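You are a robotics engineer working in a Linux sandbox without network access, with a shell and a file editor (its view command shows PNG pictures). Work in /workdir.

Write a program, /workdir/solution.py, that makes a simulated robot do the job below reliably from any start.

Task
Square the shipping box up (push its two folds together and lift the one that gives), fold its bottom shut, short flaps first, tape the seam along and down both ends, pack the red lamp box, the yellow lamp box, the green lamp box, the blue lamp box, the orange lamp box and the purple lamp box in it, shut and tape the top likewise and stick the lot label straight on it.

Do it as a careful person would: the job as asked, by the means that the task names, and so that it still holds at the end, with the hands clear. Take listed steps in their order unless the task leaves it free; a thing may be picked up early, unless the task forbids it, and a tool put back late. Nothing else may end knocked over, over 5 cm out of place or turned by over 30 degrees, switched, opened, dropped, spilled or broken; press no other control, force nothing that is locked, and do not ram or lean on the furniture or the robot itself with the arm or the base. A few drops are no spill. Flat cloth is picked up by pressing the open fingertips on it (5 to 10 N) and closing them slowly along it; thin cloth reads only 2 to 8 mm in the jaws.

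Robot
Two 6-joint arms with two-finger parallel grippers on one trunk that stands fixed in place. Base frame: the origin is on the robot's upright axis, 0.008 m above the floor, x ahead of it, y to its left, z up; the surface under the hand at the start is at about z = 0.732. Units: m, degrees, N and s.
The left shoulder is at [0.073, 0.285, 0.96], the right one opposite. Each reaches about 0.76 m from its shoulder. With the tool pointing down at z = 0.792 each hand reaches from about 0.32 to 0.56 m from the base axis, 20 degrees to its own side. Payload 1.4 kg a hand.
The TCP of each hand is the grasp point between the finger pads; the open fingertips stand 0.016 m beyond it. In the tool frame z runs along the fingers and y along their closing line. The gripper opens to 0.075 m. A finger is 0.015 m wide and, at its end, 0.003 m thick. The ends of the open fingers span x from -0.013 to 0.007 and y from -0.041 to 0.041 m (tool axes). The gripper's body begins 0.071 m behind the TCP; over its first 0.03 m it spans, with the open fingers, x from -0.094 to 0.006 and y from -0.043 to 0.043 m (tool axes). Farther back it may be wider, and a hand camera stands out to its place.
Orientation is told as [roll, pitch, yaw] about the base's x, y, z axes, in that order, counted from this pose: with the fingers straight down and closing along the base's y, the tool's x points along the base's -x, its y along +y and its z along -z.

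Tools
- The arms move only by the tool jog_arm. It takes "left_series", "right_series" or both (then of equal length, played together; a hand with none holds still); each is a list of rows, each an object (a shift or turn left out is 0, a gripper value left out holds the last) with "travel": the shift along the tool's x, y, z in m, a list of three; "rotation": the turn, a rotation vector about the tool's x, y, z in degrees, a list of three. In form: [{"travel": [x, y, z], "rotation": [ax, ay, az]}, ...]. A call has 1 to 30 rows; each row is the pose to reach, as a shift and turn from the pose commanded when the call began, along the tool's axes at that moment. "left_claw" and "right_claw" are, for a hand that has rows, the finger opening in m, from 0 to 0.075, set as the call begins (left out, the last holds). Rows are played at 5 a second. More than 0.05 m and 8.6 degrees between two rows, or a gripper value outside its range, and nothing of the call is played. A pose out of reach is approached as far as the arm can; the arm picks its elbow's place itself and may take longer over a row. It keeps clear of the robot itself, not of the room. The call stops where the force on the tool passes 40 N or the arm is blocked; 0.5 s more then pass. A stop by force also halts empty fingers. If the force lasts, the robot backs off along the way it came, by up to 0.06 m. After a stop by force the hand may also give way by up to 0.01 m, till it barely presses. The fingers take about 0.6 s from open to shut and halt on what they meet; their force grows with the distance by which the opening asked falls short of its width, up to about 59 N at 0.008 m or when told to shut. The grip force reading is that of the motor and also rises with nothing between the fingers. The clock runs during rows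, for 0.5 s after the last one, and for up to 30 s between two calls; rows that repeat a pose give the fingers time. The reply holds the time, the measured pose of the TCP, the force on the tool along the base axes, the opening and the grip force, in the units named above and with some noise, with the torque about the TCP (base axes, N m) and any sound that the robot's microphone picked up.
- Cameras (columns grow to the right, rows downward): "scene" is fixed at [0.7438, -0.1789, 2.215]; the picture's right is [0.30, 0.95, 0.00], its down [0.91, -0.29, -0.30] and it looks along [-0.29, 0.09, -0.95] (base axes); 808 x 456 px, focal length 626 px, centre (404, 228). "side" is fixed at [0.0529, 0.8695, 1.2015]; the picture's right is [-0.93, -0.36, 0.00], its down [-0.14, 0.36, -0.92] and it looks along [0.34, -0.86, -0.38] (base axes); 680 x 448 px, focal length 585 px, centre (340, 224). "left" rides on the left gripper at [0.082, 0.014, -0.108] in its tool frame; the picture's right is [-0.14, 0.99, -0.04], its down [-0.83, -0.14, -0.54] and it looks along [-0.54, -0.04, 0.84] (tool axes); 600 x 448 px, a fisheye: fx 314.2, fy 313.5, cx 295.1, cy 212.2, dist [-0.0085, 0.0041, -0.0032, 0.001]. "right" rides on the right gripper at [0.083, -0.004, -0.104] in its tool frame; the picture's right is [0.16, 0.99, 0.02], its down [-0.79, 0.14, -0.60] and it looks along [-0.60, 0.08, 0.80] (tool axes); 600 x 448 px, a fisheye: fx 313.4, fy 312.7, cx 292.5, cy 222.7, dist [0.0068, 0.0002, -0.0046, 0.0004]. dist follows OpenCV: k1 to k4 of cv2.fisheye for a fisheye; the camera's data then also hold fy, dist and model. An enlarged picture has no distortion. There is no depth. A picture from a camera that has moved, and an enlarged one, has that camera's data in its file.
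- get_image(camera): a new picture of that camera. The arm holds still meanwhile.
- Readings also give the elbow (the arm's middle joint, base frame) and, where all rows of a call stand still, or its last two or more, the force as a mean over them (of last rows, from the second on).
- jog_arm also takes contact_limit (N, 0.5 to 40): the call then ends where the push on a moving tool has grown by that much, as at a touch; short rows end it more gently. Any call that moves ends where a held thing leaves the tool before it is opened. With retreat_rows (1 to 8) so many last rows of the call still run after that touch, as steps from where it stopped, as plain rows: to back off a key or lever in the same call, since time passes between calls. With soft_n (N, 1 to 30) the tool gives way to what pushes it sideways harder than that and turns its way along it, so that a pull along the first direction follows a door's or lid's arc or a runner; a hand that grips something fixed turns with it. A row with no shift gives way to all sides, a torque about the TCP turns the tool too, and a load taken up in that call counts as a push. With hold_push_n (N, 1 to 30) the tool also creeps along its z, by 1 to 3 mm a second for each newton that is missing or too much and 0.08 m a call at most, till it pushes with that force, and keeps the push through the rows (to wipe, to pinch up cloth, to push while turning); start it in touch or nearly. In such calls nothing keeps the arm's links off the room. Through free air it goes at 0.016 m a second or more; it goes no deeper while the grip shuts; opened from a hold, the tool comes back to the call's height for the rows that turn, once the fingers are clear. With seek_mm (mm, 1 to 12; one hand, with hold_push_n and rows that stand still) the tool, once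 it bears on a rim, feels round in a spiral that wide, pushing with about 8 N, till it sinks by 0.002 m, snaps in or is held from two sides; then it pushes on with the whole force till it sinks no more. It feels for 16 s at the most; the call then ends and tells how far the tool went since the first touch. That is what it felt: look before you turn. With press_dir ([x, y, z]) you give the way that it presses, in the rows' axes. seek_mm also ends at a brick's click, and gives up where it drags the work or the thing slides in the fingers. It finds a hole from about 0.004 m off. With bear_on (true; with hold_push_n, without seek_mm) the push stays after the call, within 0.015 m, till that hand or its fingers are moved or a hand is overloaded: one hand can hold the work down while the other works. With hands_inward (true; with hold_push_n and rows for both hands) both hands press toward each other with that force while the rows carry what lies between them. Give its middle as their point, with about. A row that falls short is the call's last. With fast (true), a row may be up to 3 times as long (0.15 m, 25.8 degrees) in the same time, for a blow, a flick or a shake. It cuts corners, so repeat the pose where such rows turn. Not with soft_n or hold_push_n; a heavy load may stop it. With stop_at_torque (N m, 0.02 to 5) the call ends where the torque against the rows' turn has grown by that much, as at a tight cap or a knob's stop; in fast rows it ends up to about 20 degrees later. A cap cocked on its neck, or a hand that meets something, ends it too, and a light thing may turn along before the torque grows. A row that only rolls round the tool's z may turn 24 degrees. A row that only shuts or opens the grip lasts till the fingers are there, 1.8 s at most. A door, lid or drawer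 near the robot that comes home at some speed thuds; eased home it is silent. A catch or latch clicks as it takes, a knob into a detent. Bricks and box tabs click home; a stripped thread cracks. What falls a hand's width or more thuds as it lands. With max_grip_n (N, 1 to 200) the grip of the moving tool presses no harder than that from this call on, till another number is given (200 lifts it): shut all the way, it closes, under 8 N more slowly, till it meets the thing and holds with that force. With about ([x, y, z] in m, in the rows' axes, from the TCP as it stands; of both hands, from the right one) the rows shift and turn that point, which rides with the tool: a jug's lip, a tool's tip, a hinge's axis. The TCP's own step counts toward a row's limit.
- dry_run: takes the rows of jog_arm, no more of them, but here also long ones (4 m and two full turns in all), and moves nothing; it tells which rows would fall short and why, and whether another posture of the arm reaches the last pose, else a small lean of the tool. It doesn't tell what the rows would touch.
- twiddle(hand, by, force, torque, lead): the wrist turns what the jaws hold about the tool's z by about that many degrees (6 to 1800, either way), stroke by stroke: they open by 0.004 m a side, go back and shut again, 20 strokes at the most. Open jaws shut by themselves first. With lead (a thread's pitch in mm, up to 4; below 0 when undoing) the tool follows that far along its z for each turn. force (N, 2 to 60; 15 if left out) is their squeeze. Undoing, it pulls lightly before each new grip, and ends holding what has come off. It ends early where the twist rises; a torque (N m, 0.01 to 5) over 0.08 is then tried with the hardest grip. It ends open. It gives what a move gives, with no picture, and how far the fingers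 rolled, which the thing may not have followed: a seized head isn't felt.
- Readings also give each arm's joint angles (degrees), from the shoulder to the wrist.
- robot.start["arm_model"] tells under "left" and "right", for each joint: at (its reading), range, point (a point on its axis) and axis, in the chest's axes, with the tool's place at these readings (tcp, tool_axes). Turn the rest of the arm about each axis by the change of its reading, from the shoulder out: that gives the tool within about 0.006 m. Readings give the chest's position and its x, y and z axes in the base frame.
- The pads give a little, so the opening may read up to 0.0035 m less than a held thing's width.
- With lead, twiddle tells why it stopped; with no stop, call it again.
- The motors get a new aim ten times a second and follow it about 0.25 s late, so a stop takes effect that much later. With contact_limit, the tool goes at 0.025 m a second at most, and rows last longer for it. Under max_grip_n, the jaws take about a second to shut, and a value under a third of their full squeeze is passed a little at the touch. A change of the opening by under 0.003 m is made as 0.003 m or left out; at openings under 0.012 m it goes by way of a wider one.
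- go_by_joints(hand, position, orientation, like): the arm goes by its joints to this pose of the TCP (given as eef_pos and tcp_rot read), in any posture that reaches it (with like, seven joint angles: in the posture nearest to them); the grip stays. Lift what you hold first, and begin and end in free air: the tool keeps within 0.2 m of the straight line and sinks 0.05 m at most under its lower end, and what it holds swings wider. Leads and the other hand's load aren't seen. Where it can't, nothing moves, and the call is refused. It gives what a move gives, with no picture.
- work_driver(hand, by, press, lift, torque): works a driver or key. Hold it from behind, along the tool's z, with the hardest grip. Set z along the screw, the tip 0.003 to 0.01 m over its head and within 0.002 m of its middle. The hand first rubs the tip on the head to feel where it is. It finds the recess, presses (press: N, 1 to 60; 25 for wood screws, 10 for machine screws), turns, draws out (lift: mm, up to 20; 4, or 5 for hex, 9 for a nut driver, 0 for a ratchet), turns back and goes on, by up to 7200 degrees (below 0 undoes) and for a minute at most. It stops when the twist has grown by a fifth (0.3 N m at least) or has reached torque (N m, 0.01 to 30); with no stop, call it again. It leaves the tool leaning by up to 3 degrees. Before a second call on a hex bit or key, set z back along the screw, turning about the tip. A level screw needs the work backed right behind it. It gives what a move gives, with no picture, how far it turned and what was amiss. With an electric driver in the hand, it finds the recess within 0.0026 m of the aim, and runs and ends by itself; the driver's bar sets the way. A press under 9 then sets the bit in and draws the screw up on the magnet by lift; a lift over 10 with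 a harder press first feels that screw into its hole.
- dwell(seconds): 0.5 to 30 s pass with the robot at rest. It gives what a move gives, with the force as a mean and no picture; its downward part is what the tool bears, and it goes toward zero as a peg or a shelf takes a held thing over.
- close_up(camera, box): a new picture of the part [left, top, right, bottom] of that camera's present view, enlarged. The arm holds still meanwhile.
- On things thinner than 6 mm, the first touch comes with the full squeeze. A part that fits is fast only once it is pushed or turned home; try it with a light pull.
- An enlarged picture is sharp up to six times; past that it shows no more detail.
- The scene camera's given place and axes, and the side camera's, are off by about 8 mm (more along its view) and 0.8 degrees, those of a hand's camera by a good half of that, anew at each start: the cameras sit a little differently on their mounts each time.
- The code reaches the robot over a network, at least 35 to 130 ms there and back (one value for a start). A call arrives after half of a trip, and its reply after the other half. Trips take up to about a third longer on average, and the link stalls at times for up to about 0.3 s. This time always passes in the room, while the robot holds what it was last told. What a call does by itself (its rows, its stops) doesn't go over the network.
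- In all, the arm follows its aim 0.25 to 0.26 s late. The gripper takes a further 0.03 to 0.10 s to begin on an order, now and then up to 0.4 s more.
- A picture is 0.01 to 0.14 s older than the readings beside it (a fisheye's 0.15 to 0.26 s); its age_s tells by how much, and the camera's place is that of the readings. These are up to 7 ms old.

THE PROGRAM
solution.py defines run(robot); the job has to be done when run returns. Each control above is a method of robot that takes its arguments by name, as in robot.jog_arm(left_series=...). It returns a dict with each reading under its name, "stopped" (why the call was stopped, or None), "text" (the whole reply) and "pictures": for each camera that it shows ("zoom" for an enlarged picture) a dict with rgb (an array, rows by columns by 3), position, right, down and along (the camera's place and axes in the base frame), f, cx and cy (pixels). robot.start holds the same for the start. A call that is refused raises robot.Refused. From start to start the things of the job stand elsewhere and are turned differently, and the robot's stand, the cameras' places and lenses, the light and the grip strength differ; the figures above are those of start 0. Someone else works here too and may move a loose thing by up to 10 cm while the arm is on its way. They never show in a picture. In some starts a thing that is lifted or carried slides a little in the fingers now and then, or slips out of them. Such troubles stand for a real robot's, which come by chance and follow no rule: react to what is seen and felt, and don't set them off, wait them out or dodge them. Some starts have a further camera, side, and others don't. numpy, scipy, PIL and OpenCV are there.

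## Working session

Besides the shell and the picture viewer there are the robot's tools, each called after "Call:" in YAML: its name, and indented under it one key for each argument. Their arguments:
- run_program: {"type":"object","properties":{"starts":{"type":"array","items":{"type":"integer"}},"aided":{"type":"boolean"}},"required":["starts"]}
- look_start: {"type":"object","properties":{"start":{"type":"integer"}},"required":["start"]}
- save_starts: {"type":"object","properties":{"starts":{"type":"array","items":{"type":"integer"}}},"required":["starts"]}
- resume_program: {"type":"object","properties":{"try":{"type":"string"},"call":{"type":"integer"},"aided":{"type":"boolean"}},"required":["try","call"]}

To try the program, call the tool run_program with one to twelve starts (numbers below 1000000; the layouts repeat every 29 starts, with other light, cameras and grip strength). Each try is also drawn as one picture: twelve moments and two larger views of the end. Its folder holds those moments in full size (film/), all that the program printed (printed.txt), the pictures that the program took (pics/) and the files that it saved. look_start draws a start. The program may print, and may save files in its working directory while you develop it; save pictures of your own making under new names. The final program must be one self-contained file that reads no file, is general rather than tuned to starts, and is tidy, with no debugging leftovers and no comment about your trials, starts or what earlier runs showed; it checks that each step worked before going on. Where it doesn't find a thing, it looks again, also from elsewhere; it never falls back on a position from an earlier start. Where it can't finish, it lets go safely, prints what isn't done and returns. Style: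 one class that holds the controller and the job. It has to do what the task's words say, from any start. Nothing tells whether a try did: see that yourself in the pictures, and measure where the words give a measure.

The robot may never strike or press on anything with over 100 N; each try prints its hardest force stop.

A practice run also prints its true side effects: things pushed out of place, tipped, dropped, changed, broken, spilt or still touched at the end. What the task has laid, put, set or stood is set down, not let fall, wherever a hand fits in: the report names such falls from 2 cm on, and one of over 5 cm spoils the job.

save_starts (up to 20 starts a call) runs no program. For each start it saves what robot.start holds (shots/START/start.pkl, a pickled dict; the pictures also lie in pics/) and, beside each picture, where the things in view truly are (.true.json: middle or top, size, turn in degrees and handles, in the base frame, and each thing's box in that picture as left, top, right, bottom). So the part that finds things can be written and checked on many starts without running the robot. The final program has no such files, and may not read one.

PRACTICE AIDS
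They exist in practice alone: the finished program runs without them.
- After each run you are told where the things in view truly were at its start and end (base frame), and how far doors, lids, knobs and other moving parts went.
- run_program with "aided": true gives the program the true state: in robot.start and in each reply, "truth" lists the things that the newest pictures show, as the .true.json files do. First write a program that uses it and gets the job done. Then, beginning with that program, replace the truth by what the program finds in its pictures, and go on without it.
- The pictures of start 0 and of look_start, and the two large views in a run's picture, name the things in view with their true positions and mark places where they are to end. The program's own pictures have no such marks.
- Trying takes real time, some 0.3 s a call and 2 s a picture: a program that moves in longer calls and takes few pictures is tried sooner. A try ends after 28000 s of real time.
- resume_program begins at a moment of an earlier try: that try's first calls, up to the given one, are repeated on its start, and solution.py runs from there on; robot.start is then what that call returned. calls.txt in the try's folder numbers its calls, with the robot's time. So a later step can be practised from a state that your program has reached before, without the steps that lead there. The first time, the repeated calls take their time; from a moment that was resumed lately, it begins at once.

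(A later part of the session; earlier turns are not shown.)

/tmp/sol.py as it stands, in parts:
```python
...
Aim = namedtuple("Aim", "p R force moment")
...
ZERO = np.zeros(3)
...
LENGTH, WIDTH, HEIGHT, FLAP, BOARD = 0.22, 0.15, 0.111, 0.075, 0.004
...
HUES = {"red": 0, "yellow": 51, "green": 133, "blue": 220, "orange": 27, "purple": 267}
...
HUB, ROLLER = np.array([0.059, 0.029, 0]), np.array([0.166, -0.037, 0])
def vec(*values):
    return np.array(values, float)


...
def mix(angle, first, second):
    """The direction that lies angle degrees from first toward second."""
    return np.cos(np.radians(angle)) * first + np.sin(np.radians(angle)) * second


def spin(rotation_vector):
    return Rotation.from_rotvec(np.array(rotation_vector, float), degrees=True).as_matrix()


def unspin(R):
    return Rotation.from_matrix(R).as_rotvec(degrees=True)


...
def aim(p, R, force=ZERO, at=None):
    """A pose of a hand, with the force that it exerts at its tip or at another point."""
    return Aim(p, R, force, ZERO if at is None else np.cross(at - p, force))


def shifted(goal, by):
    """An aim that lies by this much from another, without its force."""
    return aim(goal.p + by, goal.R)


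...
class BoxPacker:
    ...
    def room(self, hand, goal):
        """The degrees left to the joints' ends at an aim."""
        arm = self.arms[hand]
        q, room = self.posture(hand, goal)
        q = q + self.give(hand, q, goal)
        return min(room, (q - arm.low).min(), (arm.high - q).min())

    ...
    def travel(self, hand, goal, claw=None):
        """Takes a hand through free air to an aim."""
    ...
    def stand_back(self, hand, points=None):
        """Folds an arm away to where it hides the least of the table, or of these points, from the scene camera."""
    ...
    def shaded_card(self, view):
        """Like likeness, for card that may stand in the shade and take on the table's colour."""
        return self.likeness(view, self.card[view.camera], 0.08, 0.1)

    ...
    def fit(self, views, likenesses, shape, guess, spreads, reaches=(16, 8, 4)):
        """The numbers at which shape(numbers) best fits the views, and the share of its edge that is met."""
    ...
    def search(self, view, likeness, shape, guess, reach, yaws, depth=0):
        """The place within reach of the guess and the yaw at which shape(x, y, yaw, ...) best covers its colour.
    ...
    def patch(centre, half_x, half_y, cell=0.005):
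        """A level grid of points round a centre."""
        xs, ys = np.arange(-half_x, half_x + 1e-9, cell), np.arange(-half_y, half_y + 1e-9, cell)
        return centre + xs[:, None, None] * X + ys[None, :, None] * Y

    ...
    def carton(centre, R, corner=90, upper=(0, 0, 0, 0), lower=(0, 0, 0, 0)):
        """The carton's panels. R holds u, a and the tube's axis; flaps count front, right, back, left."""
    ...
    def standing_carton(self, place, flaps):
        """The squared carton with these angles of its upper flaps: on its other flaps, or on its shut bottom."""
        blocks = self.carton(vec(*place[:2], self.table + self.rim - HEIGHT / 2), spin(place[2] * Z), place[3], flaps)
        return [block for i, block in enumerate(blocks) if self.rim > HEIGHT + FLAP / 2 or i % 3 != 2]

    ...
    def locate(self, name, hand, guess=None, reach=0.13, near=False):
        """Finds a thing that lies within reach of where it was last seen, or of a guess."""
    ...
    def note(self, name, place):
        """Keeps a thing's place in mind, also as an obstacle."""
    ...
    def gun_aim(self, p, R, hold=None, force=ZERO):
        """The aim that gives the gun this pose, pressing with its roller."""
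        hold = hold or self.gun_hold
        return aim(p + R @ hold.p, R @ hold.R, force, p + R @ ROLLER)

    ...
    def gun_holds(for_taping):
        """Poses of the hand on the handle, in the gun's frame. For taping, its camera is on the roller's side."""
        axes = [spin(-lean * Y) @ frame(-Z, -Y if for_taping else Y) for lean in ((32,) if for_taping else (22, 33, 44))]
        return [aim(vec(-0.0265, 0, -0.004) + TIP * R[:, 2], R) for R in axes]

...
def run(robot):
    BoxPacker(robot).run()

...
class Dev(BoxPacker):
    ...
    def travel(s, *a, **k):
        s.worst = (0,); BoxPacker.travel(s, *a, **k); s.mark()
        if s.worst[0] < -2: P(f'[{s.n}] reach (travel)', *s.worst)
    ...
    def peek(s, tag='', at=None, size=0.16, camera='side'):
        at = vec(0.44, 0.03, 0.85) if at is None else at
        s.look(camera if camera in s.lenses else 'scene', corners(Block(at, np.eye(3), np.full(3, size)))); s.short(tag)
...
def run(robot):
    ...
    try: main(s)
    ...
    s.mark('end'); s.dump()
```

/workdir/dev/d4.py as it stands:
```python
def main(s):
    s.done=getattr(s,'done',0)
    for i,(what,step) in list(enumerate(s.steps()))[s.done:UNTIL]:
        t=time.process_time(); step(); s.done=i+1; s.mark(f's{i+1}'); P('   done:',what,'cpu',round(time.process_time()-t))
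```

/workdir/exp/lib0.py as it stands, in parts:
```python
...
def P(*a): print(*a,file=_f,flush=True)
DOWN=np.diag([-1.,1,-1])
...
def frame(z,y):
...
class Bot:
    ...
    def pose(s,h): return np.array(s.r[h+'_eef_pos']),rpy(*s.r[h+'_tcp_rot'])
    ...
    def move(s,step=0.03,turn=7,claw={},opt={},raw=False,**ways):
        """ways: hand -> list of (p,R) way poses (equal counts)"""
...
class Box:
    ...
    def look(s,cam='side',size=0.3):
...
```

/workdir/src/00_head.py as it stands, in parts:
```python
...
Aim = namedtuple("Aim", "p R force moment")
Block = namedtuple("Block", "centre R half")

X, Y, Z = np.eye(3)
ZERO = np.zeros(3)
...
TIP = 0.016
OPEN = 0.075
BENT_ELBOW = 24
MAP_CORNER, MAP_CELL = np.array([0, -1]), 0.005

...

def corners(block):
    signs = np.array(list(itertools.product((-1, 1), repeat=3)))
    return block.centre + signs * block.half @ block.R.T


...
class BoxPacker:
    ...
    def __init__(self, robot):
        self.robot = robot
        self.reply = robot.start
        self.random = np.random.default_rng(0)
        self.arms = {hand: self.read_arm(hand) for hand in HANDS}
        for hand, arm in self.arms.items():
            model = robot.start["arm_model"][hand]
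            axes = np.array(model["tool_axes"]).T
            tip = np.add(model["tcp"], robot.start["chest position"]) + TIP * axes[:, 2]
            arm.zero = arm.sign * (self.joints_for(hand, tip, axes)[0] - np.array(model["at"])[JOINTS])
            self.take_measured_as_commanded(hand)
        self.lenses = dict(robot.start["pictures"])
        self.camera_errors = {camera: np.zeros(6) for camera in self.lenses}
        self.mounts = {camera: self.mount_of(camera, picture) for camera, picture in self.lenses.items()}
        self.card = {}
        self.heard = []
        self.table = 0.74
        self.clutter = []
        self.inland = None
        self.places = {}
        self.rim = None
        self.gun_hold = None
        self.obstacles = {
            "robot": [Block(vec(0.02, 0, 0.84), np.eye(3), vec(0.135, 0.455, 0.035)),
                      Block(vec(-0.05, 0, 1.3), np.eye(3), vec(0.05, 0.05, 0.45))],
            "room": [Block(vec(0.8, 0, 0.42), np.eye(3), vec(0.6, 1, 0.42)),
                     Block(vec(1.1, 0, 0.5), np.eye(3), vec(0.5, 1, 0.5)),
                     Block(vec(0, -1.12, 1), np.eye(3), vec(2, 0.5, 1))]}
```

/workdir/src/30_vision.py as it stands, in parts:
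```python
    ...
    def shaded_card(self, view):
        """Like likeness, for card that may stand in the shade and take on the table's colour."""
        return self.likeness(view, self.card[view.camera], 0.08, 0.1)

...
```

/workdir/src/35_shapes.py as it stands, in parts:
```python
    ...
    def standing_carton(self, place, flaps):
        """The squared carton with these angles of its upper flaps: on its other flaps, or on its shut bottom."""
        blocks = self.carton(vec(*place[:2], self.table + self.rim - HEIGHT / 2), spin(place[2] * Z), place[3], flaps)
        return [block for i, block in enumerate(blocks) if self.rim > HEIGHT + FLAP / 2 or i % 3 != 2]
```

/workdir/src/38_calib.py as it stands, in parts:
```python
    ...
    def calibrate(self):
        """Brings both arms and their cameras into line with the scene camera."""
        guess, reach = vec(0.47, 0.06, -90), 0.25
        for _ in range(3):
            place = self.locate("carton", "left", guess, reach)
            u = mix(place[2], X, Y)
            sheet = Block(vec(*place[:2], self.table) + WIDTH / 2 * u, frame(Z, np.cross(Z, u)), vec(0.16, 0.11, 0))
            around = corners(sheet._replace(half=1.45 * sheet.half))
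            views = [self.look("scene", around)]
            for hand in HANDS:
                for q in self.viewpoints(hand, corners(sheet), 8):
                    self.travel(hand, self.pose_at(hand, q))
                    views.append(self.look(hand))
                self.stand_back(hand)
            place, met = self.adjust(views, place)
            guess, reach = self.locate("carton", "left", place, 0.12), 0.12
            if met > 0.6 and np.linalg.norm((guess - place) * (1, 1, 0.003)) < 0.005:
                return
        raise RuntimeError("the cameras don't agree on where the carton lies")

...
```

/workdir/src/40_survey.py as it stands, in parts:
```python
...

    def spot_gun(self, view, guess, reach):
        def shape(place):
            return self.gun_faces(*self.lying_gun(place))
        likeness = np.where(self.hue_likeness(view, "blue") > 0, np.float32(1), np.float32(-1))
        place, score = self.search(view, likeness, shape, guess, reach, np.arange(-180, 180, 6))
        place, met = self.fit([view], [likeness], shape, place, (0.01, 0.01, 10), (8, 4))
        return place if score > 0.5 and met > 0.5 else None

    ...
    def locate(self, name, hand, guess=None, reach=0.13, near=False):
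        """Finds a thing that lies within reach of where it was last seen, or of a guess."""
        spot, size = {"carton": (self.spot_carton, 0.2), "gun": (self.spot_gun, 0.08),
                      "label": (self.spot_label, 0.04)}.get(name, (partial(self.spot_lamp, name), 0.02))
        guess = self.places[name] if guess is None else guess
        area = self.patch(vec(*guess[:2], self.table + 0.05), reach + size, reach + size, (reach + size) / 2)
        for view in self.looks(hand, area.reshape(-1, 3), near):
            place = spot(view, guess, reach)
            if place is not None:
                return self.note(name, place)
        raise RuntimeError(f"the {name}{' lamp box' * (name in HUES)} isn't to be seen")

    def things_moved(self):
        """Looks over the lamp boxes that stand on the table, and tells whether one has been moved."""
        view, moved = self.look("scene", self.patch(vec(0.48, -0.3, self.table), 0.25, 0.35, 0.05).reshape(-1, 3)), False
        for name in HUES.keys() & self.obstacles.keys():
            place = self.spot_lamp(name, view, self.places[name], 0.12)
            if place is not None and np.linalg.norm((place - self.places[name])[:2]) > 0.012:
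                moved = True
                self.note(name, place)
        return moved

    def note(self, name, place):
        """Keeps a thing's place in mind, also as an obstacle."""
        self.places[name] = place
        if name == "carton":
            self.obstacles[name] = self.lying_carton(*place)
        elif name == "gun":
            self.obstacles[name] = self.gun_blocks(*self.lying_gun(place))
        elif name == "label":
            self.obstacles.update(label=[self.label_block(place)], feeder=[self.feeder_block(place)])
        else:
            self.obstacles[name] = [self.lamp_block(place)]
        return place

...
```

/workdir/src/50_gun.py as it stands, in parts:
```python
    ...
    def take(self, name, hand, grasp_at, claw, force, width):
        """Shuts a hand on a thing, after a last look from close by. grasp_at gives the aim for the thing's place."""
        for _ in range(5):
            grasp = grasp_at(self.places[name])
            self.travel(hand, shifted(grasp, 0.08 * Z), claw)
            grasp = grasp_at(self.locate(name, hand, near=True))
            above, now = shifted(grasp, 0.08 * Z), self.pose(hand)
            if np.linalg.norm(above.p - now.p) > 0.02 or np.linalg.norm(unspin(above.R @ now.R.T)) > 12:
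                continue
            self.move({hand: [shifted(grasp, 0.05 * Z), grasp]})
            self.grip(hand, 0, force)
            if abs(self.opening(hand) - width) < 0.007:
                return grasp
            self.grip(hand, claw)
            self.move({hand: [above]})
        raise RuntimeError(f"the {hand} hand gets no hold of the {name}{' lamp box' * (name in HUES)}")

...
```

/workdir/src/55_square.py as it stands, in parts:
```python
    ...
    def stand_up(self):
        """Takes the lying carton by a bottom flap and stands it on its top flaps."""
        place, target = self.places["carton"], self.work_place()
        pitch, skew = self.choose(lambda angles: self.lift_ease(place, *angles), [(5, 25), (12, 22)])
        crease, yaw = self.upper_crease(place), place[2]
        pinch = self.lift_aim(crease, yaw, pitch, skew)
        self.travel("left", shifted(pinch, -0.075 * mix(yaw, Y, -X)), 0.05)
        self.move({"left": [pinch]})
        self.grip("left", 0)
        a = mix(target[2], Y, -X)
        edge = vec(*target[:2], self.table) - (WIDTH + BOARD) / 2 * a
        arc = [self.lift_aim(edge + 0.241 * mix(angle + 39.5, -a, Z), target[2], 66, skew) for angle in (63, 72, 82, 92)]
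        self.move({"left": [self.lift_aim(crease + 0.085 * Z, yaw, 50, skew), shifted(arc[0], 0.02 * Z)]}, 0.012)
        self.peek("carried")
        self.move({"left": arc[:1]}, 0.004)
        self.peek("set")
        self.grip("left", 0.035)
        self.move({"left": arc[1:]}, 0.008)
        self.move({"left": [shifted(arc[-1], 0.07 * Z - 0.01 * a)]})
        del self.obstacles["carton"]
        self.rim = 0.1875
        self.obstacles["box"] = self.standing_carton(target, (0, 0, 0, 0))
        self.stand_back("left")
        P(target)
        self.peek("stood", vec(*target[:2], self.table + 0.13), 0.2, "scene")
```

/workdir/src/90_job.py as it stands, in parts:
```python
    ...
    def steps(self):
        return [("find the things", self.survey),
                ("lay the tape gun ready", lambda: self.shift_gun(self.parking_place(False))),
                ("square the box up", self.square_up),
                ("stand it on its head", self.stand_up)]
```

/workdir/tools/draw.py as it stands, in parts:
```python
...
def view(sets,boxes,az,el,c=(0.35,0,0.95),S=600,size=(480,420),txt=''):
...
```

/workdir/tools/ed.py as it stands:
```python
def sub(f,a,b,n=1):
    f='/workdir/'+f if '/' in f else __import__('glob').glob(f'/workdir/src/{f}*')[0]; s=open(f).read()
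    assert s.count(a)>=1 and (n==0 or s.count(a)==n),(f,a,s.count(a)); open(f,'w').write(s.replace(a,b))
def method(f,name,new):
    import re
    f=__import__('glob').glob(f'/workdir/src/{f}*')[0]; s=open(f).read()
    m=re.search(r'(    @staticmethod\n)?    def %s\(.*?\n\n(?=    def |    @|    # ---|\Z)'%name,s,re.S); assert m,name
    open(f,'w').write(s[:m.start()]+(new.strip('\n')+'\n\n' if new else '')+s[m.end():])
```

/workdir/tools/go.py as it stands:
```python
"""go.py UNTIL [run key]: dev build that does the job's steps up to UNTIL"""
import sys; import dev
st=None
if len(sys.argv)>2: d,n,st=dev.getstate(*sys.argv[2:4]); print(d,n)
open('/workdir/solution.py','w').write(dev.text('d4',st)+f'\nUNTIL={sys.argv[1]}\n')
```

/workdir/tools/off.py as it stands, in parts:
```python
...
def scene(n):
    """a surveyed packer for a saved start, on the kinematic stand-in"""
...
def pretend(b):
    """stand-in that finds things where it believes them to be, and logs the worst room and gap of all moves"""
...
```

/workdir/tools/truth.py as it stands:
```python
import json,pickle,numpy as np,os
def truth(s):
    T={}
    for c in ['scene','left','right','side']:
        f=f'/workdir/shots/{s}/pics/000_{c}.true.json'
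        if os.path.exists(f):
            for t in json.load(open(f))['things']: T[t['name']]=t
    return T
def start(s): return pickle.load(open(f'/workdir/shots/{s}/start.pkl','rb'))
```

View /workdir/view/a.png

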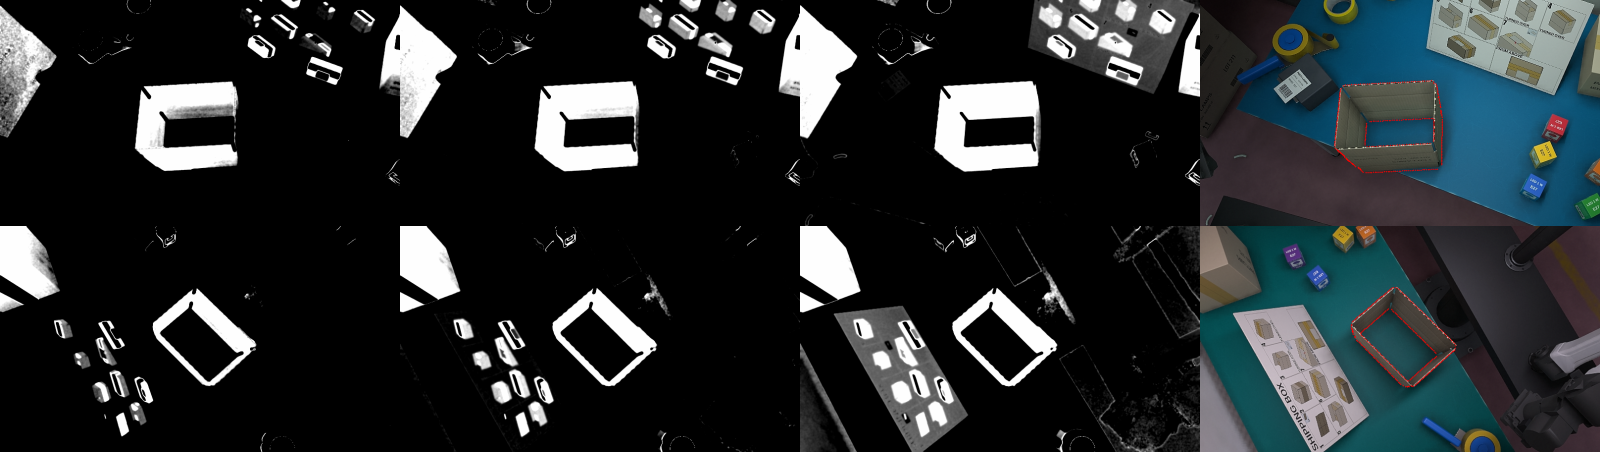

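```bash
cd /workdir && cat > src/60_flaps.py <<'E'
    # ------------------------------------------------------------------ shutting the flaps

    def on_box(self, goal, place=None):
        """An aim that is given from the middle of the box's rim, in the base frame."""
        place = self.places["box"] if place is None else place
        R = spin(place[2] * Z)
        return Aim(vec(*place[:2], self.table + self.rim) + R @ goal.p, *(R @ part for part in goal[1:]))

    def work(self, ways, step=0.01, turn=6):
        """Like move, for aims on the box."""
        self.move({hand: [self.on_box(goal) for goal in way] for hand, way in ways.items()}, step, turn)

    def check_aim(self, hand, within, trouble):
        """A hand that misses what it is to press on, or that is caught, ends far off its aim."""
        miss = self.pose(hand).p - self.arms[hand].goal.p
        P("   miss", hand, (1000 * miss @ spin(self.places["box"][2] * Z)).round())
        self.peek(trouble, self.on_box(aim(ZERO, DOWN)).p, 0.12)
        if np.linalg.norm(miss) > within:
            raise RuntimeError(trouble)

    @staticmethod
    def slant(flap, slope, skew):
        """Tool axes with the side of the shut fingers sloping down over a flap, and skewed along its crease."""
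        under = -mix(slope, Z, flap.outward)
        R = frame(mix(FINGER_TAPER, mix(skew, mix(slope, flap.outward, -Z), flap.along), under), under)
        return R if R[:, 0] @ flap.along < 0 else R @ spin(180 * Z)

    def on_edge(self, flap, angle, force, up=0):
        """A sloping finger that presses straight down on a flap's edge folds it without pushing the box away."""
        edge = flap.crease + FLAP * mix(angle, Z, -flap.outward) + up * Z
        tip = edge + 0.027 * mix(flap.slope, flap.outward, -Z) + 0.003 * mix(flap.slope, Z, flap.outward)
        return aim(tip, self.slant(flap, flap.slope, flap.skew), -force * mix(10, Z, flap.outward), edge)

    def on_face(self, flap, angle, force, slope, skew, up=0):
        tip = flap.crease + 0.054 * mix(angle, Z, -flap.outward) + (BOARD + up) * Z
        return aim(tip, self.slant(flap, slope, skew), -force * Z)

    @staticmethod
    def bar(lean, force, along=0.02, up=0.002):
        """The right fingertips on the back flap. As they lean over, the fingers lie across the front flap too."""
        R, point = frame(mix(lean, -Z, Y), -X), vec(along, 0.022, up)
        return aim(point - 0.005 * R[:, 0], R, -force * Z, point)

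    def flap_strokes(self):
        """The ways of the hands that shut the flaps."""
        def wing(tilt, point, part, force, at):
            R = spin(22 * X) @ frame(mix(tilt, -Z, -X), Y)
            return aim(point - R @ part, R, force, at)

        def on_left(angle, force, up=0):
            edge = vec(-0.112, 0, up - BOARD) + FLAP * mix(angle, Z, X)
            return wing(25, edge, (-0.026, 0, -0.022), -force * mix(10, Z, -X), edge)

        def on_both(up, tilt, force=0, at=0, aside=(0, 0)):
            return wing(tilt, vec(-0.055, -0.003, 0) + (*aside, up), (-0.008, 0, 0), -force * Z, vec(at, -0.005, up))

        right = Flap(vec(0.112, 0, -BOARD), X, Y, 25, 32)
        back, front = Flap(vec(-0.068, 0.077, 0), Y, X, 20, 55), Flap(vec(-0.068, -0.077, 0), -Y, X, 25, 55)
        short = (0, 0, 0.04), (0, 0, 0.005), (5, 6.5), (15, 8.4), (30, 5.8), (45, 4.8), (61, 4.8)
        long = (0, 0, 0.04), (0, 0, 0.005), (5, 10), (15, 15), (30, 13), (47, 11)
        over = 108 if self.rim > HEIGHT + FLAP / 2 else 100
        return SimpleNamespace(
            right=[self.on_edge(right, *step) for step in short]
            + [self.on_face(right, angle, 5, slope, 16) for angle, slope in ((78, 45), (92, 60), (over, 68))],
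            off_right=[self.on_face(right, *step) for step in
                       ((75, 2, 68, 16), (55, 0, 65, 25), (45, 0, 60, 30, 0.01), (45, 0, 60, 35, 0.06))],
            left=[on_left(*step) for step in short]
            + [on_both(0.008, 27, 4, -0.055), on_both(-0.008, 32, 5.5, -0.04), on_both(-0.008, 41, 8, -0.012)],
            off_left=[on_both(0, 41), on_both(0.03, 41, aside=(0.012, -0.012)), on_both(0.1, 41, aside=(0.08, -0.035))],
            back=[self.on_edge(back, *step) for step in long],
            back_on=[self.on_edge(back, angle, 12) for angle in (50, 55, 62)],
            back_down=[self.on_edge(back, 72, 11), self.on_face(back, 85, 9, 35, 52), self.on_face(back, 92, 9, 48, 48)],
            off_back=[self.on_face(back, 90, 0, 48, 48), self.on_face(back, 80, 0, 45, 50, 0.02), self.on_edge(back, 20, 0, 0.05)],
            hold=[self.bar(35, 0, 0.04, 0.1), self.bar(26, 0, up=0.04), self.bar(20, 0, up=0.004), self.bar(20, 11)],
            front=[self.on_edge(front, *step) for step in (*long, (65, 10))]
            + [self.on_face(front, 80, 9, 42, 52), self.on_face(front, 92, 9, 55, 48)],
            bar=[self.bar(lean, 11) for lean in (35, 50, 65, 80)],
            off_front=[self.on_face(front, angle, 0, 55, 48, up) for angle, up in ((90, 0), (80, 0.02), (80, 0.1))])

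    def flaps_at(self, *angles):
        self.flaps = angles
        self.note("box", self.places["box"])

    def shut_flaps(self):
        """Folds the short flaps in and the long ones over them. The right hand stays on to hold these down."""
        strokes = self.flap_strokes()
        self.approach("box", lambda place: {"right": self.on_box(strokes.right[0], place)})
        self.work({"right": strokes.right})
        self.check_aim("right", 0.014, "the right flap doesn't fold")
        self.work({"right": strokes.off_right}, 0.015)
        self.flaps_at(0, 57, 0, 0)
        self.approach("box", lambda place: {"right": self.on_box(strokes.left[0], place)})
        self.work({"right": strokes.left}, turn=4)
        self.check_aim("right", 0.014, "the left flap doesn't fold")
        self.flaps_at(0, 90, 0, 90)
        self.follow_box()
        self.travel("left", self.on_box(strokes.back[0]), 0)
        self.work({"left": strokes.back})
        self.check_aim("left", 0.02, "the back flap doesn't fold")
        self.work({"left": strokes.back_on, "right": strokes.off_left}, 0.015)
        self.work({"left": strokes.back_down}, 0.008)
        self.check_aim("left", 0.014, "the back flap doesn't go down")
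        self.flaps_at(0, 90, 90, 90)
        self.follow_box()
        self.travel("right", self.on_box(strokes.hold[0]), 0.02)
        self.work({"right": strokes.hold}, 0.012)
        self.work({"left": strokes.off_back}, 0.015)
        self.check_aim("right", 0.014, "the back flap isn't held")
        self.travel("left", self.on_box(strokes.front[0]))
        self.work({"left": strokes.front})
        self.check_aim("left", 0.014, "the front flap doesn't fold")
        self.work({"right": strokes.bar}, 0.015)
        self.work({"left": strokes.off_front, "right": [self.bar(80, 17)] * 3}, 0.015)
        self.flaps_at(90, 90, 90, 90)
        self.check_aim("right", 0.014, "the long flaps aren't held")

E
cat > /tmp/e.py <<'E'
from ed import *
sub('00','''Block = namedtuple("Block", "centre R half")
''','''Block = namedtuple("Block", "centre R half")
Flap = namedtuple("Flap", "crease outward along slope skew")
''')
sub('00','OPEN = 0.075\n','OPEN = 0.075\nFINGER_TAPER = 13\n')
sub('00','        self.rim = None\n','        self.rim = ON_FLAPS\n        self.flaps = 0, 0, 0, 0\n')
sub('00','FOLDS = ','ON_FLAPS, ON_BOTTOM = 0.1875, 0.115  # the height of its rim\nFOLDS = ')
sub('60','self.rim > HEIGHT + FLAP / 2','self.rim == ON_FLAPS')
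sub('30','self.card[view.camera], 0.08, 0.1)','self.card[view.camera] * (0.98, 1, 0.95), 0.045, 0.06)')
method('35','standing_carton','''
    def standing_box(self, place):
        """The squared carton, which stands on its open flaps or on its shut bottom."""
        centre = vec(*place[:2], self.table + self.rim - HEIGHT / 2)
        return self.carton(centre, spin(place[2] * Z), place[3], self.flaps, [90 * (self.rim == ON_BOTTOM)] * 4)
''')
sub('40','''    def spot_gun(''','''    def spot_box(self, view, guess, reach):
        def shape(place):
            return [corners(block) for block in self.standing_box(place)]
        likeness = self.shaded_card(view)
        place, met = self.fit([view], [likeness], shape, guess, (0.01, 0.01, 4, 4))
        if met < 0.6 and reach:
            place, _ = self.search(view, likeness, shape, guess, reach, guess[2] + np.arange(-48, 49, 4))
            place, met = self.fit([view], [likeness], shape, place, (0.01, 0.01, 4, 4))
        P("   box", place, round(met, 2))
        return place if met > 0.5 else None

    def spot_gun(''')
sub('40','''{"carton": (self.spot_carton, 0.2), "gun"''','''{"carton": (self.spot_carton, 0.2), "box": (self.spot_box, 0.12), "gun"''')
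sub('40','''        elif name == "gun":''','''        elif name == "box":
            self.obstacles[name] = self.standing_box(place)
        elif name == "gun":''')
sub('40','''    def things_moved(self):''','''    def follow_box(self):
        """Keeps track of the box while a hand holds it."""
        place = self.places["box"]
        area = self.patch(vec(*place[:2], self.table + 0.1), 0.2, 0.2, 0.2).reshape(-1, 3)
        seen = self.spot_box(self.look("scene", area), place, 0)
        self.note("box", place if seen is None else seen)

    def approach(self, name, aims_at, claw=0, near=False):
        """Brings hands to the aims for a thing's place, and looks again till the thing is still in that place."""
        for _ in range(5):
            goals = aims_at(self.places[name])
            for hand, goal in goals.items():
                self.travel(hand, goal, claw)
            new = aims_at(self.locate(name, hand, near=near))
            if all(alike(goals[hand], new[hand]) for hand in goals):
                for hand in goals:
                    if not alike(self.pose(hand), new[hand]):
                        self.travel(hand, new[hand], claw)
                return self.places[name]
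        raise RuntimeError(f"the {title(name)} doesn't stay in its place")

    def things_moved(self):''')
sub('40','''{name}{' lamp box' * (name in HUES)}''','{title(name)}')
sub('50','''{name}{' lamp box' * (name in HUES)}''','{title(name)}')
sub('00','''def corners(block):''','''def alike(first, second):
    return np.linalg.norm(first.p - second.p) < 0.015 and np.linalg.norm(unspin(first.R @ second.R.T)) < 12


def title(name):
    return name + " lamp box" * (name in HUES)


def corners(block):''')
sub('50','''            grasp = grasp_at(self.places[name])
            self.travel(hand, shifted(grasp, 0.08 * Z), claw)
            grasp = grasp_at(self.locate(name, hand, near=True))
            above, now = shifted(grasp, 0.08 * Z), self.pose(hand)
            if np.linalg.norm(above.p - now.p) > 0.02 or np.linalg.norm(unspin(above.R @ now.R.T)) > 12:
                continue
''','''            grasp = grasp_at(self.approach(name, lambda place: {hand: shifted(grasp_at(place), 0.08 * Z)}, claw, True))
''')
sub('50','self.move({hand: [above]})','self.move({hand: [shifted(grasp, 0.08 * Z)]})')
sub('50','for _ in range(5):','for _ in range(3):')
sub('55','''        self.rim = 0.1875
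        self.obstacles["box"] = self.standing_carton(target, (0, 0, 0, 0))
        self.stand_back("left")
        P(target)
        self.peek("stood", vec(*target[:2], self.table + 0.13), 0.2, "scene")
''','''        self.note("box", target)
        self.stand_back("left")
        P(target)
        self.locate("box", "left")
''')
sub('90','''self.stand_up)]''','''self.stand_up),
                ("fold its bottom shut", self.shut_flaps)]''')
E
./py /tmp/e.py; cat exp/e37.py exp/e39.py exp/e43.py | cut -c1-330; grep -n "def gunR" -A3 exp/lib0.py; grep -n "^ROLL" exp/lib0.py
```

```text
def setup(robot,c=(0.413,0.065),yaw=-70):
    global b,g,B,m,EXTRA
    b=Bot(robot); g=Gun(b,32,V(0.0077,-0.0103,0.0117)); T=0.733; g.T=rv(V(2.2,-3.1,-5.3))@g.T@rv(Z*180)
    B=Box(b,T+0.1875); B.set(c,yaw); fl=dict(l=90,r=90,f=90,b=90)
    EXTRA=lambda pose:([place(GUNB,pose['left'][0]-pose['left'][1]@g.T.T@g.G,pose['left'][1]@g.T.T)],plates(B,fl))
    m=-B.u
def go(t,p,lean,F=V(0,0,0),step=0.01,cams=('scene',),fit=False,**k):
    b.move(left=g.cmd(p,gunR(m,lean),F),step=step,turn=4,**k); r,Rg=g.now(); tx=b.r['text']
    for c in cams: b.zoom(c,p,0.2)
    tr=b.truth.get('blue tape gun'); tr=guntruth(tr,Rg) if tr else (r,Rg)
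    P(b.n,t,'roller',B.loc(r),'true',B.loc(tr[0]),np.round(B.M@tov(tr[1]@gunR(m,lean).T),1),'F',(B.M@b.r['left_ft_force']).round(1),[l for l in tx.split('\n') if 'sound' in l.lower() or 'heard' in l.lower()])
    if cams: short(b)
    if fit: gunfit(g)
    b.save(); t=b.truth.get('shipping box inside')
    if t and b.robot.__class__.__name__!='Fake':
        if np.linalg.norm(V(*t['top'])[:2]-B.c[:2])>0.025: raise SystemError('moved')
        B.set(t['top'],t['yaw'])
def bar(lean,z,F,x=0.025,y=0.022):
    p=B(x,y,z); R=frame(cs(lean,-Z,B.a),-B.u)
    return b.push('right',p-R@V(0.005,0,0.016),R,-F*Z,p)
def run(robot):
    setup(robot)
    b.move(right=bar(80,0.002,17,0.02),claw={'right':0.005})
    go('down',B(0.155,0,-0.05),14,cams=(),fit=True)
    go('touch',B(0.132,0,-0.05),14,3.5*m)
    go('up',B(0.132,0,-0.02),14,3.5*m,cams=())
    go('up',B(0.131,0,0.005),14,3.5*m)
    go('up',B(0.118,0,0.024),12,2*m)
    go('over',B(0.095,0,0.021),11,-2*Z+m)
    go('over',B(0.09,0,0.017),9,-11*Z)
    b.move(right=[bar(80,0.002,0,0.02),bar(80,0.018,0,0.01),bar(85,0.015,0,0.01,-0.1),bar(85,-0.06,0,0.02,-0.1)],step=0.015)
    go('alone',B(0.085,0,0.017),12,-11*Z,cams=('scene','side'))
    go('roll',B(0.06,0,0.017),22,-11*Z)
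    go('roll',B(0.02,0,0.017),28,-11*Z,cams=('scene','side'))
def setup(robot,c=(0.413,0.065),yaw=-70):
    global b,g,B,m,EXTRA
    b=Bot(robot); g=Gun(b,32,V(0.0077,-0.0103,0.0117)); T=0.733; g.T=rv(V(2.2,-4.8,-5.8))@g.T@rv(Z*180)
    B=Box(b,T+0.1875); B.set(c,yaw); fl=dict(l=90,r=90,f=90,b=90)
    EXTRA=lambda pose:([place(GUNB,pose['left'][0]-pose['left'][1]@g.T.T@g.G,pose['left'][1]@g.T.T)],plates(B,fl))
    m=-B.u
def go(t,p,lean,F=V(0,0,0),step=0.01,cams=('scene',),fit=False,**k):
    b.move(left=g.cmd(p,gunR(m,lean),F),step=step,turn=4,**k); r,Rg=g.now(); tx=b.r['text']
    for c in cams: b.zoom(c,p,0.2)
    tr=b.truth.get('blue tape gun'); tr=guntruth(tr,Rg) if tr else (r,Rg)
    P(b.n,t,'roller',B.loc(r),'true',B.loc(tr[0]),np.round(B.M@tov(tr[1]@gunR(m,lean).T),1),'F',(B.M@b.r['left_ft_force']).round(1),[l for l in tx.split('\n') if 'sound' in l.lower() or 'heard' in l.lower()])
    if cams: short(b)
    if fit: gunfit(g)
    b.save(); t=b.truth.get('shipping box inside')
    if t and b.robot.__class__.__name__!='Fake':
        if np.linalg.norm(V(*t['top'])[:2]-B.c[:2])>0.025: raise SystemError('moved')
        B.set(t['top'],t['yaw'])
def bar(lean,z,F,x=0.025,y=0.022):
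    p=B(x,y,z); R=frame(cs(lean,-Z,B.a),-B.u)
    return b.push('right',p-R@V(0.005,0,0.016),R,-F*Z,p)
def run(robot):
    setup(robot,(0.409,0.064)); b.cmd['right']=b.pose('right'); P(b.pose('right')[0],b.q('right'))
    go('alone',B(0.08,0,0.018),18,-6*Z,cams=('scene','side'))
    go('roll',B(0.06,0,0.018),22,-8*Z)
    go('roll',B(0.02,0,0.018),28,-8*Z,cams=('scene','side'))
    go('roll',B(-0.04,0,0.018),28,-8*Z)
    go('roll',B(-0.09,0,0.018),28,-8*Z,cams=('scene','side'))
def setup(robot,c=(0.413,0.065),yaw=-70):
    global b,g,B,m,EXTRA
    b=Bot(robot); g=Gun(b,32,V(0.0077,-0.0103,0.0117)); T=0.733; g.T=rv(V(2.2,-4.8,-5.8))@g.T@rv(Z*180)
    B=Box(b,T+0.1875); B.set(c,yaw); fl=dict(l=90,r=90,f=90,b=90)
    EXTRA=lambda pose:([place(GUNB,pose['left'][0]-pose['left'][1]@g.T.T@g.G,pose['left'][1]@g.T.T)],plates(B,fl))
    m=-B.u
def go(t,p,lean,F=V(0,0,0),step=0.01,cams=('scene',),fit=False,**k):
    b.move(left=g.cmd(p,gunR(m,lean),F),step=step,turn=4,**k); r,Rg=g.now(); tx=b.r['text']
    for c in cams: b.zoom(c,p,0.2)
    tr=b.truth.get('blue tape gun'); tr=guntruth(tr,Rg) if tr else (r,Rg)
    P(b.n,t,'roller',B.loc(r),'true',B.loc(tr[0]),np.round(B.M@tov(tr[1]@gunR(m,lean).T),1),'F',(B.M@b.r['left_ft_force']).round(1),[l for l in tx.split('\n') if 'sound' in l.lower() or 'heard' in l.lower()])
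    if cams: short(b)
    if fit: gunfit(g)
    b.save(); t=b.truth.get('shipping box inside')
    if t and b.robot.__class__.__name__!='Fake':
        if np.linalg.norm(V(*t['top'])[:2]-B.c[:2])>0.025: raise SystemError('moved')
        B.set(t['top'],t['yaw'])
def bar(lean,z,F,x=0.025,y=0.022):
    p=B(x,y,z); R=frame(cs(lean,-Z,B.a),-B.u)
    return b.push('right',p-R@V(0.005,0,0.016),R,-F*Z,p)
def run(robot):
    setup(robot,(0.409,0.064)); S=('side',)
    go('fit',B(-0.09,0,0.018),42,-6*Z,cams=S,fit=True)
    b.move(right=[bar(70,0.04,0,0.02,-0.08),bar(60,0.03,0,0.01,0),bar(60,0.002,0,0.01,0),bar(60,0.002,17,0.01,0)],step=0.015)
    go('roll',B(-0.10,0,0.019),45,-2*Z,cams=())
    go('edge',B(-0.118,0,0.014),50,-1*Z-1*m,cams=())
    go('wall',B(-0.122,0,-0.008),52,-1*m,cams=())
    for z in(-0.008,-0.02,-0.035,-0.05): go('wall',B(-0.117,0,z),52,-8*m,cams=())
    go('off',B(-0.14,0,-0.05),45,cams=S); go('tilt',B(-0.14,0,-0.06),30,cams=S); go('tilt',B(-0.14,0,-0.075),15,cams=S)
    for x in(-0.17,-0.19,-0.21,-0.23):
        go('off',B(x,0.03,-0.07),40,cams=())
        if 'snap' in b.r['text']: break
    go('off',B(-0.19,0.06,0.03),25,cams=S)
    b.move(right=[bar(60,0.002,0,0.01,0),bar(60,0.06,0,0.01,0)])
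    def at(G,yaw,w=4): g.W=w; Rg=rv(Z*yaw); return g.cmd(G+Rg@(ROLL-V(-0.0265,0,-0.004)),Rg)
    H2=V(0.50,0.45,0.756)
    b.move(left=jway(b,'left',*at(V(0.42,0.42,0.98),-52)))
    b.move(left=[at(V(0.42,0.43,0.85),-52)]); b.zoom('scene',V(0.42,0.3,0.8),0.7); b.save()
161:def gunR(mot,lean):
162-    gx=-cs(lean,Z,mot); gz=np.cross(Z,mot); return np.stack([gx,np.cross(gz,gx),gz],1)
163-class Gun:
164-    def __init__(s,b,beta,G,W=4.0): s.b=b; s.T=rv(Y*-beta)@frame(-Z,Y); s.G=G; s.W=W
160:ROLL=V(0.166,-0.030,0); COM=V(0.05,0.01,0)
```

```bash
cd /workdir && cat > /tmp/e.py <<'E'
from ed import *
sub('55','edge = vec(*target[:2], self.table) - (WIDTH + BOARD) / 2 * a','edge = vec(*target[:2], self.table + 0.002) - 0.06 * a')
sub('dev/d4.py',"    s.done=getattr","    if s.rim is None: s.rim=ON_FLAPS; s.flaps=0,0,0,0\n    s.done=getattr")
E
./py /tmp/e.py; cat > tools/out.sh <<'E'
#!/bin/bash
# out.sh [run prefix] : compact log of the last run(s)
cd /workdir; p=${1:-$(ls runs | tail -1 | cut -c1-3)}
for r in runs/$p*; do echo "## $r"; grep -v '^  File\|^    [ ~^a-z]\|done:\|reach (travel)' $r/out.txt | sed 's/ T: [^)]*\] -\?[0-9.]* / /; s/  */ /g' | cut -c1-${2:-150}; done
E
chmod +x tools/out.sh; ./py tools/go.py 5 082_start5 s3
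```

```text
/workdir/runs/082_start5 110
```

Call:
resume_program:
  try: "082_start5"
  call: 110
  aided: true

```text
start 5: the program ran to its end; ended at 270 s after 25 calls; force stops 0; side effects: small carton left bottom is still touched; small carton right bottom is still touched; small carton back bottom is still touched; picture: runs/083_start5/film.png
truly, at the start (base frame, m): shipping box middle [0.518, -0.016, 0.752], turned -78.0 degrees; red lamp box middle [0.575, -0.354, 0.792], turned 81.0 degrees; shipping box inside top [0.47, -0.026, 0.828], turned -78.0 degrees; yellow lamp box middle [0.492, -0.336, 0.792], turned -145.0 degrees; green lamp box middle [0.386, -0.485, 0.792], turned -48.0 degrees; blue lamp box middle [0.397, -0.329, 0.792], turned -104.0 degrees; orange lamp box middle [0.488, -0.498, 0.792], turned -113.0 degrees; purple lamp box middle [0.401, -0.566, 0.792], turned -125.0 degrees; lot label middle [0.497, 0.397, 0.825], turned -123.0 degrees; label feeder middle [0.529, 0.377, 0.787], turned -123.0 degrees; blue tape gun middle [0.568, 0.17, 0.779], turned 55.0 degrees; shipping box left bottom flap middle [0.423, 0.0, 0.758], turned to 0.0 degrees (shut 90.0, open 0.0); shipping box left wall middle [0.511, 0.019, 0.758], turned to 2.0 degrees (shut 90.0, open 0.0); packing tape roll middle [0.52, -0.652, 0.772], turned 31.0 degrees; shipping box front bottom flap middle [0.426, -0.035, 0.752], turned to 0.0 degrees (shut 90.0, open 0.0)
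truly, at the end (base frame, m): shipping box middle [0.371, 0.007, 0.881], turned -71.0 degrees; red lamp box middle [0.575, -0.354, 0.792], turned 81.0 degrees; shipping box inside top [0.443, 0.032, 0.931], turned -71.0 degrees; yellow lamp box middle [0.492, -0.336, 0.792], turned -145.0 degrees; green lamp box middle [0.386, -0.485, 0.792], turned -48.0 degrees; blue lamp box middle [0.397, -0.329, 0.792], turned -104.0 degrees; orange lamp box middle [0.488, -0.498, 0.792], turned -113.0 degrees; purple lamp box middle [0.401, -0.566, 0.792], turned -125.0 degrees; lot label middle [0.497, 0.397, 0.825], turned -123.0 degrees; shipping box left bottom flap middle [0.42, 0.105, 0.935], turned to 87.2 degrees (shut 90.0, open 0.0); shipping box left wall middle [0.406, 0.14, 0.881], turned to 91.9 degrees (shut 90.0, open 0.0); shipping box back bottom flap middle [0.501, 0.057, 0.972], turned to 21.4 degrees (shut 90.0, open 0.0); shipping box front bottom flap middle [0.37, 0.007, 0.975], turned to -1.5 degrees (shut 90.0, open 0.0); shipping box back wall middle [0.515, 0.062, 0.881], turned to 88.1 degrees (shut 90.0, open 0.0); shipping box left top flap middle [0.406, 0.14, 0.791], turned to 0.0 degrees (shut 90.0, open 0.0); shipping box right bottom flap middle [0.466, -0.036, 0.941], turned to 77.4 degrees (shut 90.0, open 0.0)
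truly, parts that move: shipping box left bottom flap turns from 90 (shut) to 0 (open) degrees: 0 at the start, 0 to 87.2 on the way, 87.2 at the end; shipping box left wall turns from 90 (shut) to 0 (open) degrees: 2 at the start, 2 to 135 on the way, 91.9 at the end; shipping box front bottom flap turns from 90 (shut) to 0 (open) degrees: 0 at the start, -1.7 to 0.2 on the way, -1.5 at the end; shipping box left top flap turns from 90 (shut) to 0 (open) degrees: 0 at the start, 0 to 0 on the way, 0 at the end; shipping box front top flap turns from 90 (shut) to 0 (open) degrees: 0 at the start, 0 to 2.5 on the way, 2.5 at the end; shipping box back bottom flap turns from 90 (shut) to 0 (open) degrees: 0 at the start, -3.7 to 21.4 on the way, 21.4 at the end; shipping box back wall turns from 90 (shut) to 0 (open) degrees: 178 at the start, 45 to 178 on the way, 88.1 at the end; shipping box right bottom flap turns from 90 (shut) to 0 (open) degrees: -0 at the start, -0 to 109.9 on the way, 77.4 at the end
```

```bash
cd /workdir && tools/out.sh
```

```text
## runs/083_start5
 [115] carried 64 in [0.375, 0.036, 0.962] th [89.7, 90.3] bb=-2 fb=0 lb=0 rb=0
 [117] set 65 in [0.374, 0.043, 0.946] th [92.9, 87.1] bb=-1 fb=0 lb=0 rb=0
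[ 0.45 0.06 -72. 90. ]
 box [ 0.446 0.062 -72.4239 86.5652] 0.78
== [122] t=239.2 s4
 box [ 0.4456 0.0618 -72.3915 86.6821] 0.77
[125] reach -36.7 right [ 47. 67. 14. 100. 123. 24.]
 miss right [6. 0. 1.]
 [126] the right flap doesn't fold 90 in [0.444, 0.066, 0.931] th [87.5, 92.5] bb=-1 fb=0 ft=2 rb=109 rt=0
[127] reach -19.8 right [ 40. 62. 14. 92. 102. 18.]
 box [ 0.4474 0.0649 -71.4486 87.2107] 0.77
[130] reach -12.4 right [ 49. 57. 14. 77. 77. 120.]
 miss right [-9. -6. 5.]
 [131] the left flap doesn't fold 90 in [0.453, 0.044, 0.931] th [87.6, 92.4] bb=-1 fb=-1 lb=87 lt=0 rb=76
 box [ 0.4557 0.0428 -68.3176 87.6839] 0.95
 miss left [-3. 12. 19.]
 [135] the back flap doesn't fold 90 in [0.443, 0.032, 0.931] th [91.9, 88.1] bb=21 fb=-1 lb=87 lt=0 rb=77
ABORT Traceback (most recent call last):
RuntimeError: the back flap doesn't fold

== [135] t=270.2 end
```

```bash
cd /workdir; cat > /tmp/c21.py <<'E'
from off import *
b=pretend(scene(3)); S=vars(b.flap_strokes()); b.gun_hold=b.gun_holds(True)[0]
hand=lambda k:'left' if 'back' in k or 'front' in k or 'tape' in k else 'right'
def roller(u,z,lean,F=ZERO):
    R=frame(-Y,mix(lean,X,Z)); return b.gun_aim(vec(u,0,z)-R@ROLLER,R,force=F)
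S['tape0']=[roller(.15,-.05,14),roller(.126,-.05,14,-8*X),roller(.126,0,14,-8*X),roller(.11,.022,12),roller(.083,.015,10,-11*Z)]
S['tape1']=[roller(.02,.015,28,-8*Z),roller(-.09,.015,28,-8*Z),roller(-.1,.015,45,-8*Z)]
S['tape2']=[roller(-.126,-.01,52,8*X),roller(-.126,-.055,52,8*X),roller(-.21,-.07,40)]
S['hold2']=[b.bar(60,17,.01)]
K=['right','left','back','back_down','hold','front','bar','tape0','tape1','tape2','hold2']
print(' '*22,*[k[:5].rjust(5) for k in K])
for b.rim in (ON_FLAPS,ON_BOTTOM):
  for x in (.42,.47):
    for y in (-.02,.04,.1):
      for yaw in (-60,-75,-90): print(b.rim,x,'%5.2f'%y,yaw,'  ',*['%5d'%min(b.room(hand(k),b.on_box(g,vec(x,y,yaw))) for g in S[k][k in('right','left','back','front','hold'):]) for k in K])
E
./py /tmp/c21.py
```

```text
                       right  left  back back_  hold front   bar tape0 tape1 tape2 hold2
0.1875 0.42 -0.02 -60       20    13    29    25    24    30    27   -63    20    16    43
0.1875 0.42 -0.02 -75        4     0    31    25    24    23    29   -39    39    18    46
0.1875 0.42 -0.02 -90      -15   -14    25    28    22    -6    35   -19    48    31    46
0.1875 0.42  0.04 -60        0     8    21    16    13    25    33   -41    29    14    54
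0.1875 0.42  0.04 -75      -24    -5    25    19    14    19    36   -18    39    19    56
0.1875 0.42  0.04 -90      -43   -18    19    21    12   -17    31    23    50    33    42
0.1875 0.42  0.10 -60      -33     4    16    10   -24    22    34   -20    33    15    67
0.1875 0.42  0.10 -75      -48    -9    23    16   -23     1    31    17    41    23    52
0.1875 0.42  0.10 -90      -69   -23    10    11   -22   -26    23    33    44    23    39
0.1875 0.47 -0.02 -60       13    18    37    33     9    29    32   -71    25    18    53
0.1875 0.47 -0.02 -75      -15     2    34    35    13    22    34   -48    42    24    55
0.1875 0.47 -0.02 -90      -32   -10    24    26    13   -35    38   -27    49    40    50
0.1875 0.47  0.04 -60      -24    12    30    25   -22    24    36   -50    34    16    64
0.1875 0.47  0.04 -75      -35    -1    29    29   -21    10    35   -28    44    25    61
0.1875 0.47  0.04 -90      -54   -15    18    20   -20   -44    29     5    51    36    46
0.1875 0.47  0.10 -60      -46   -17    26    20   -40    22    10   -30    38    17    65
0.1875 0.47  0.10 -75      -58   -21    24    27   -39    -6     6     3    46    29    56
0.1875 0.47  0.10 -90      -77   -34    10    10   -38   -52   -13    33    47    27    43
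0.115 0.42 -0.02 -60       34    13    22    20    40    30     9   -43    25     0    37
0.115 0.42 -0.02 -75       20     0    24    21    39    23    12   -18    23     3    40
0.115 0.42 -0.02 -90        4   -14    25    28    38     7    21    27    33    20    46
0.115 0.42  0.04 -60       20     8    14    11    32    25    16   -19    20    -1    48
0.115 0.42  0.04 -75        0    -5    18    14    32    22    20    24    22     5    52
0.115 0.42  0.04 -90      -24   -18    19    21    29    -3    31    39    34    24    42
0.115 0.42  0.10 -60      -22     4     8     4    -6    22    23    13    18    -1    61
0.115 0.42  0.10 -75      -33    -9    15    11     1    15    29    33    24    10    52
0.115 0.42  0.10 -90      -54   -22    10    11     2   -13    27    42    39    23    39
0.115 0.47 -0.02 -60       30    18    31    29    31    29    15   -52    27     3    48
0.115 0.47 -0.02 -75       12     2    34    31    32    22    17   -27    30    12    49
0.115 0.47 -0.02 -90      -14   -10    24    26    31   -16    24    11    42    31    50
0.115 0.47  0.04 -60      -13    12    24    21     1    24    21   -29    23     0    58
0.115 0.47  0.04 -75      -24    -1    29    25     7    22    24    12    29    13    61
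0.115 0.47  0.04 -90      -37   -15    18    20     9   -24    33    40    43    34    46
0.115 0.47  0.10 -60      -36     8    19    15   -28    22    28     8    21     1    69
0.115 0.47  0.10 -75      -47    -5    24    22   -27     7    27    36    31    18    56
0.115 0.47  0.10 -90      -61   -21    10    10   -26   -36    21    46    47    27    43
```

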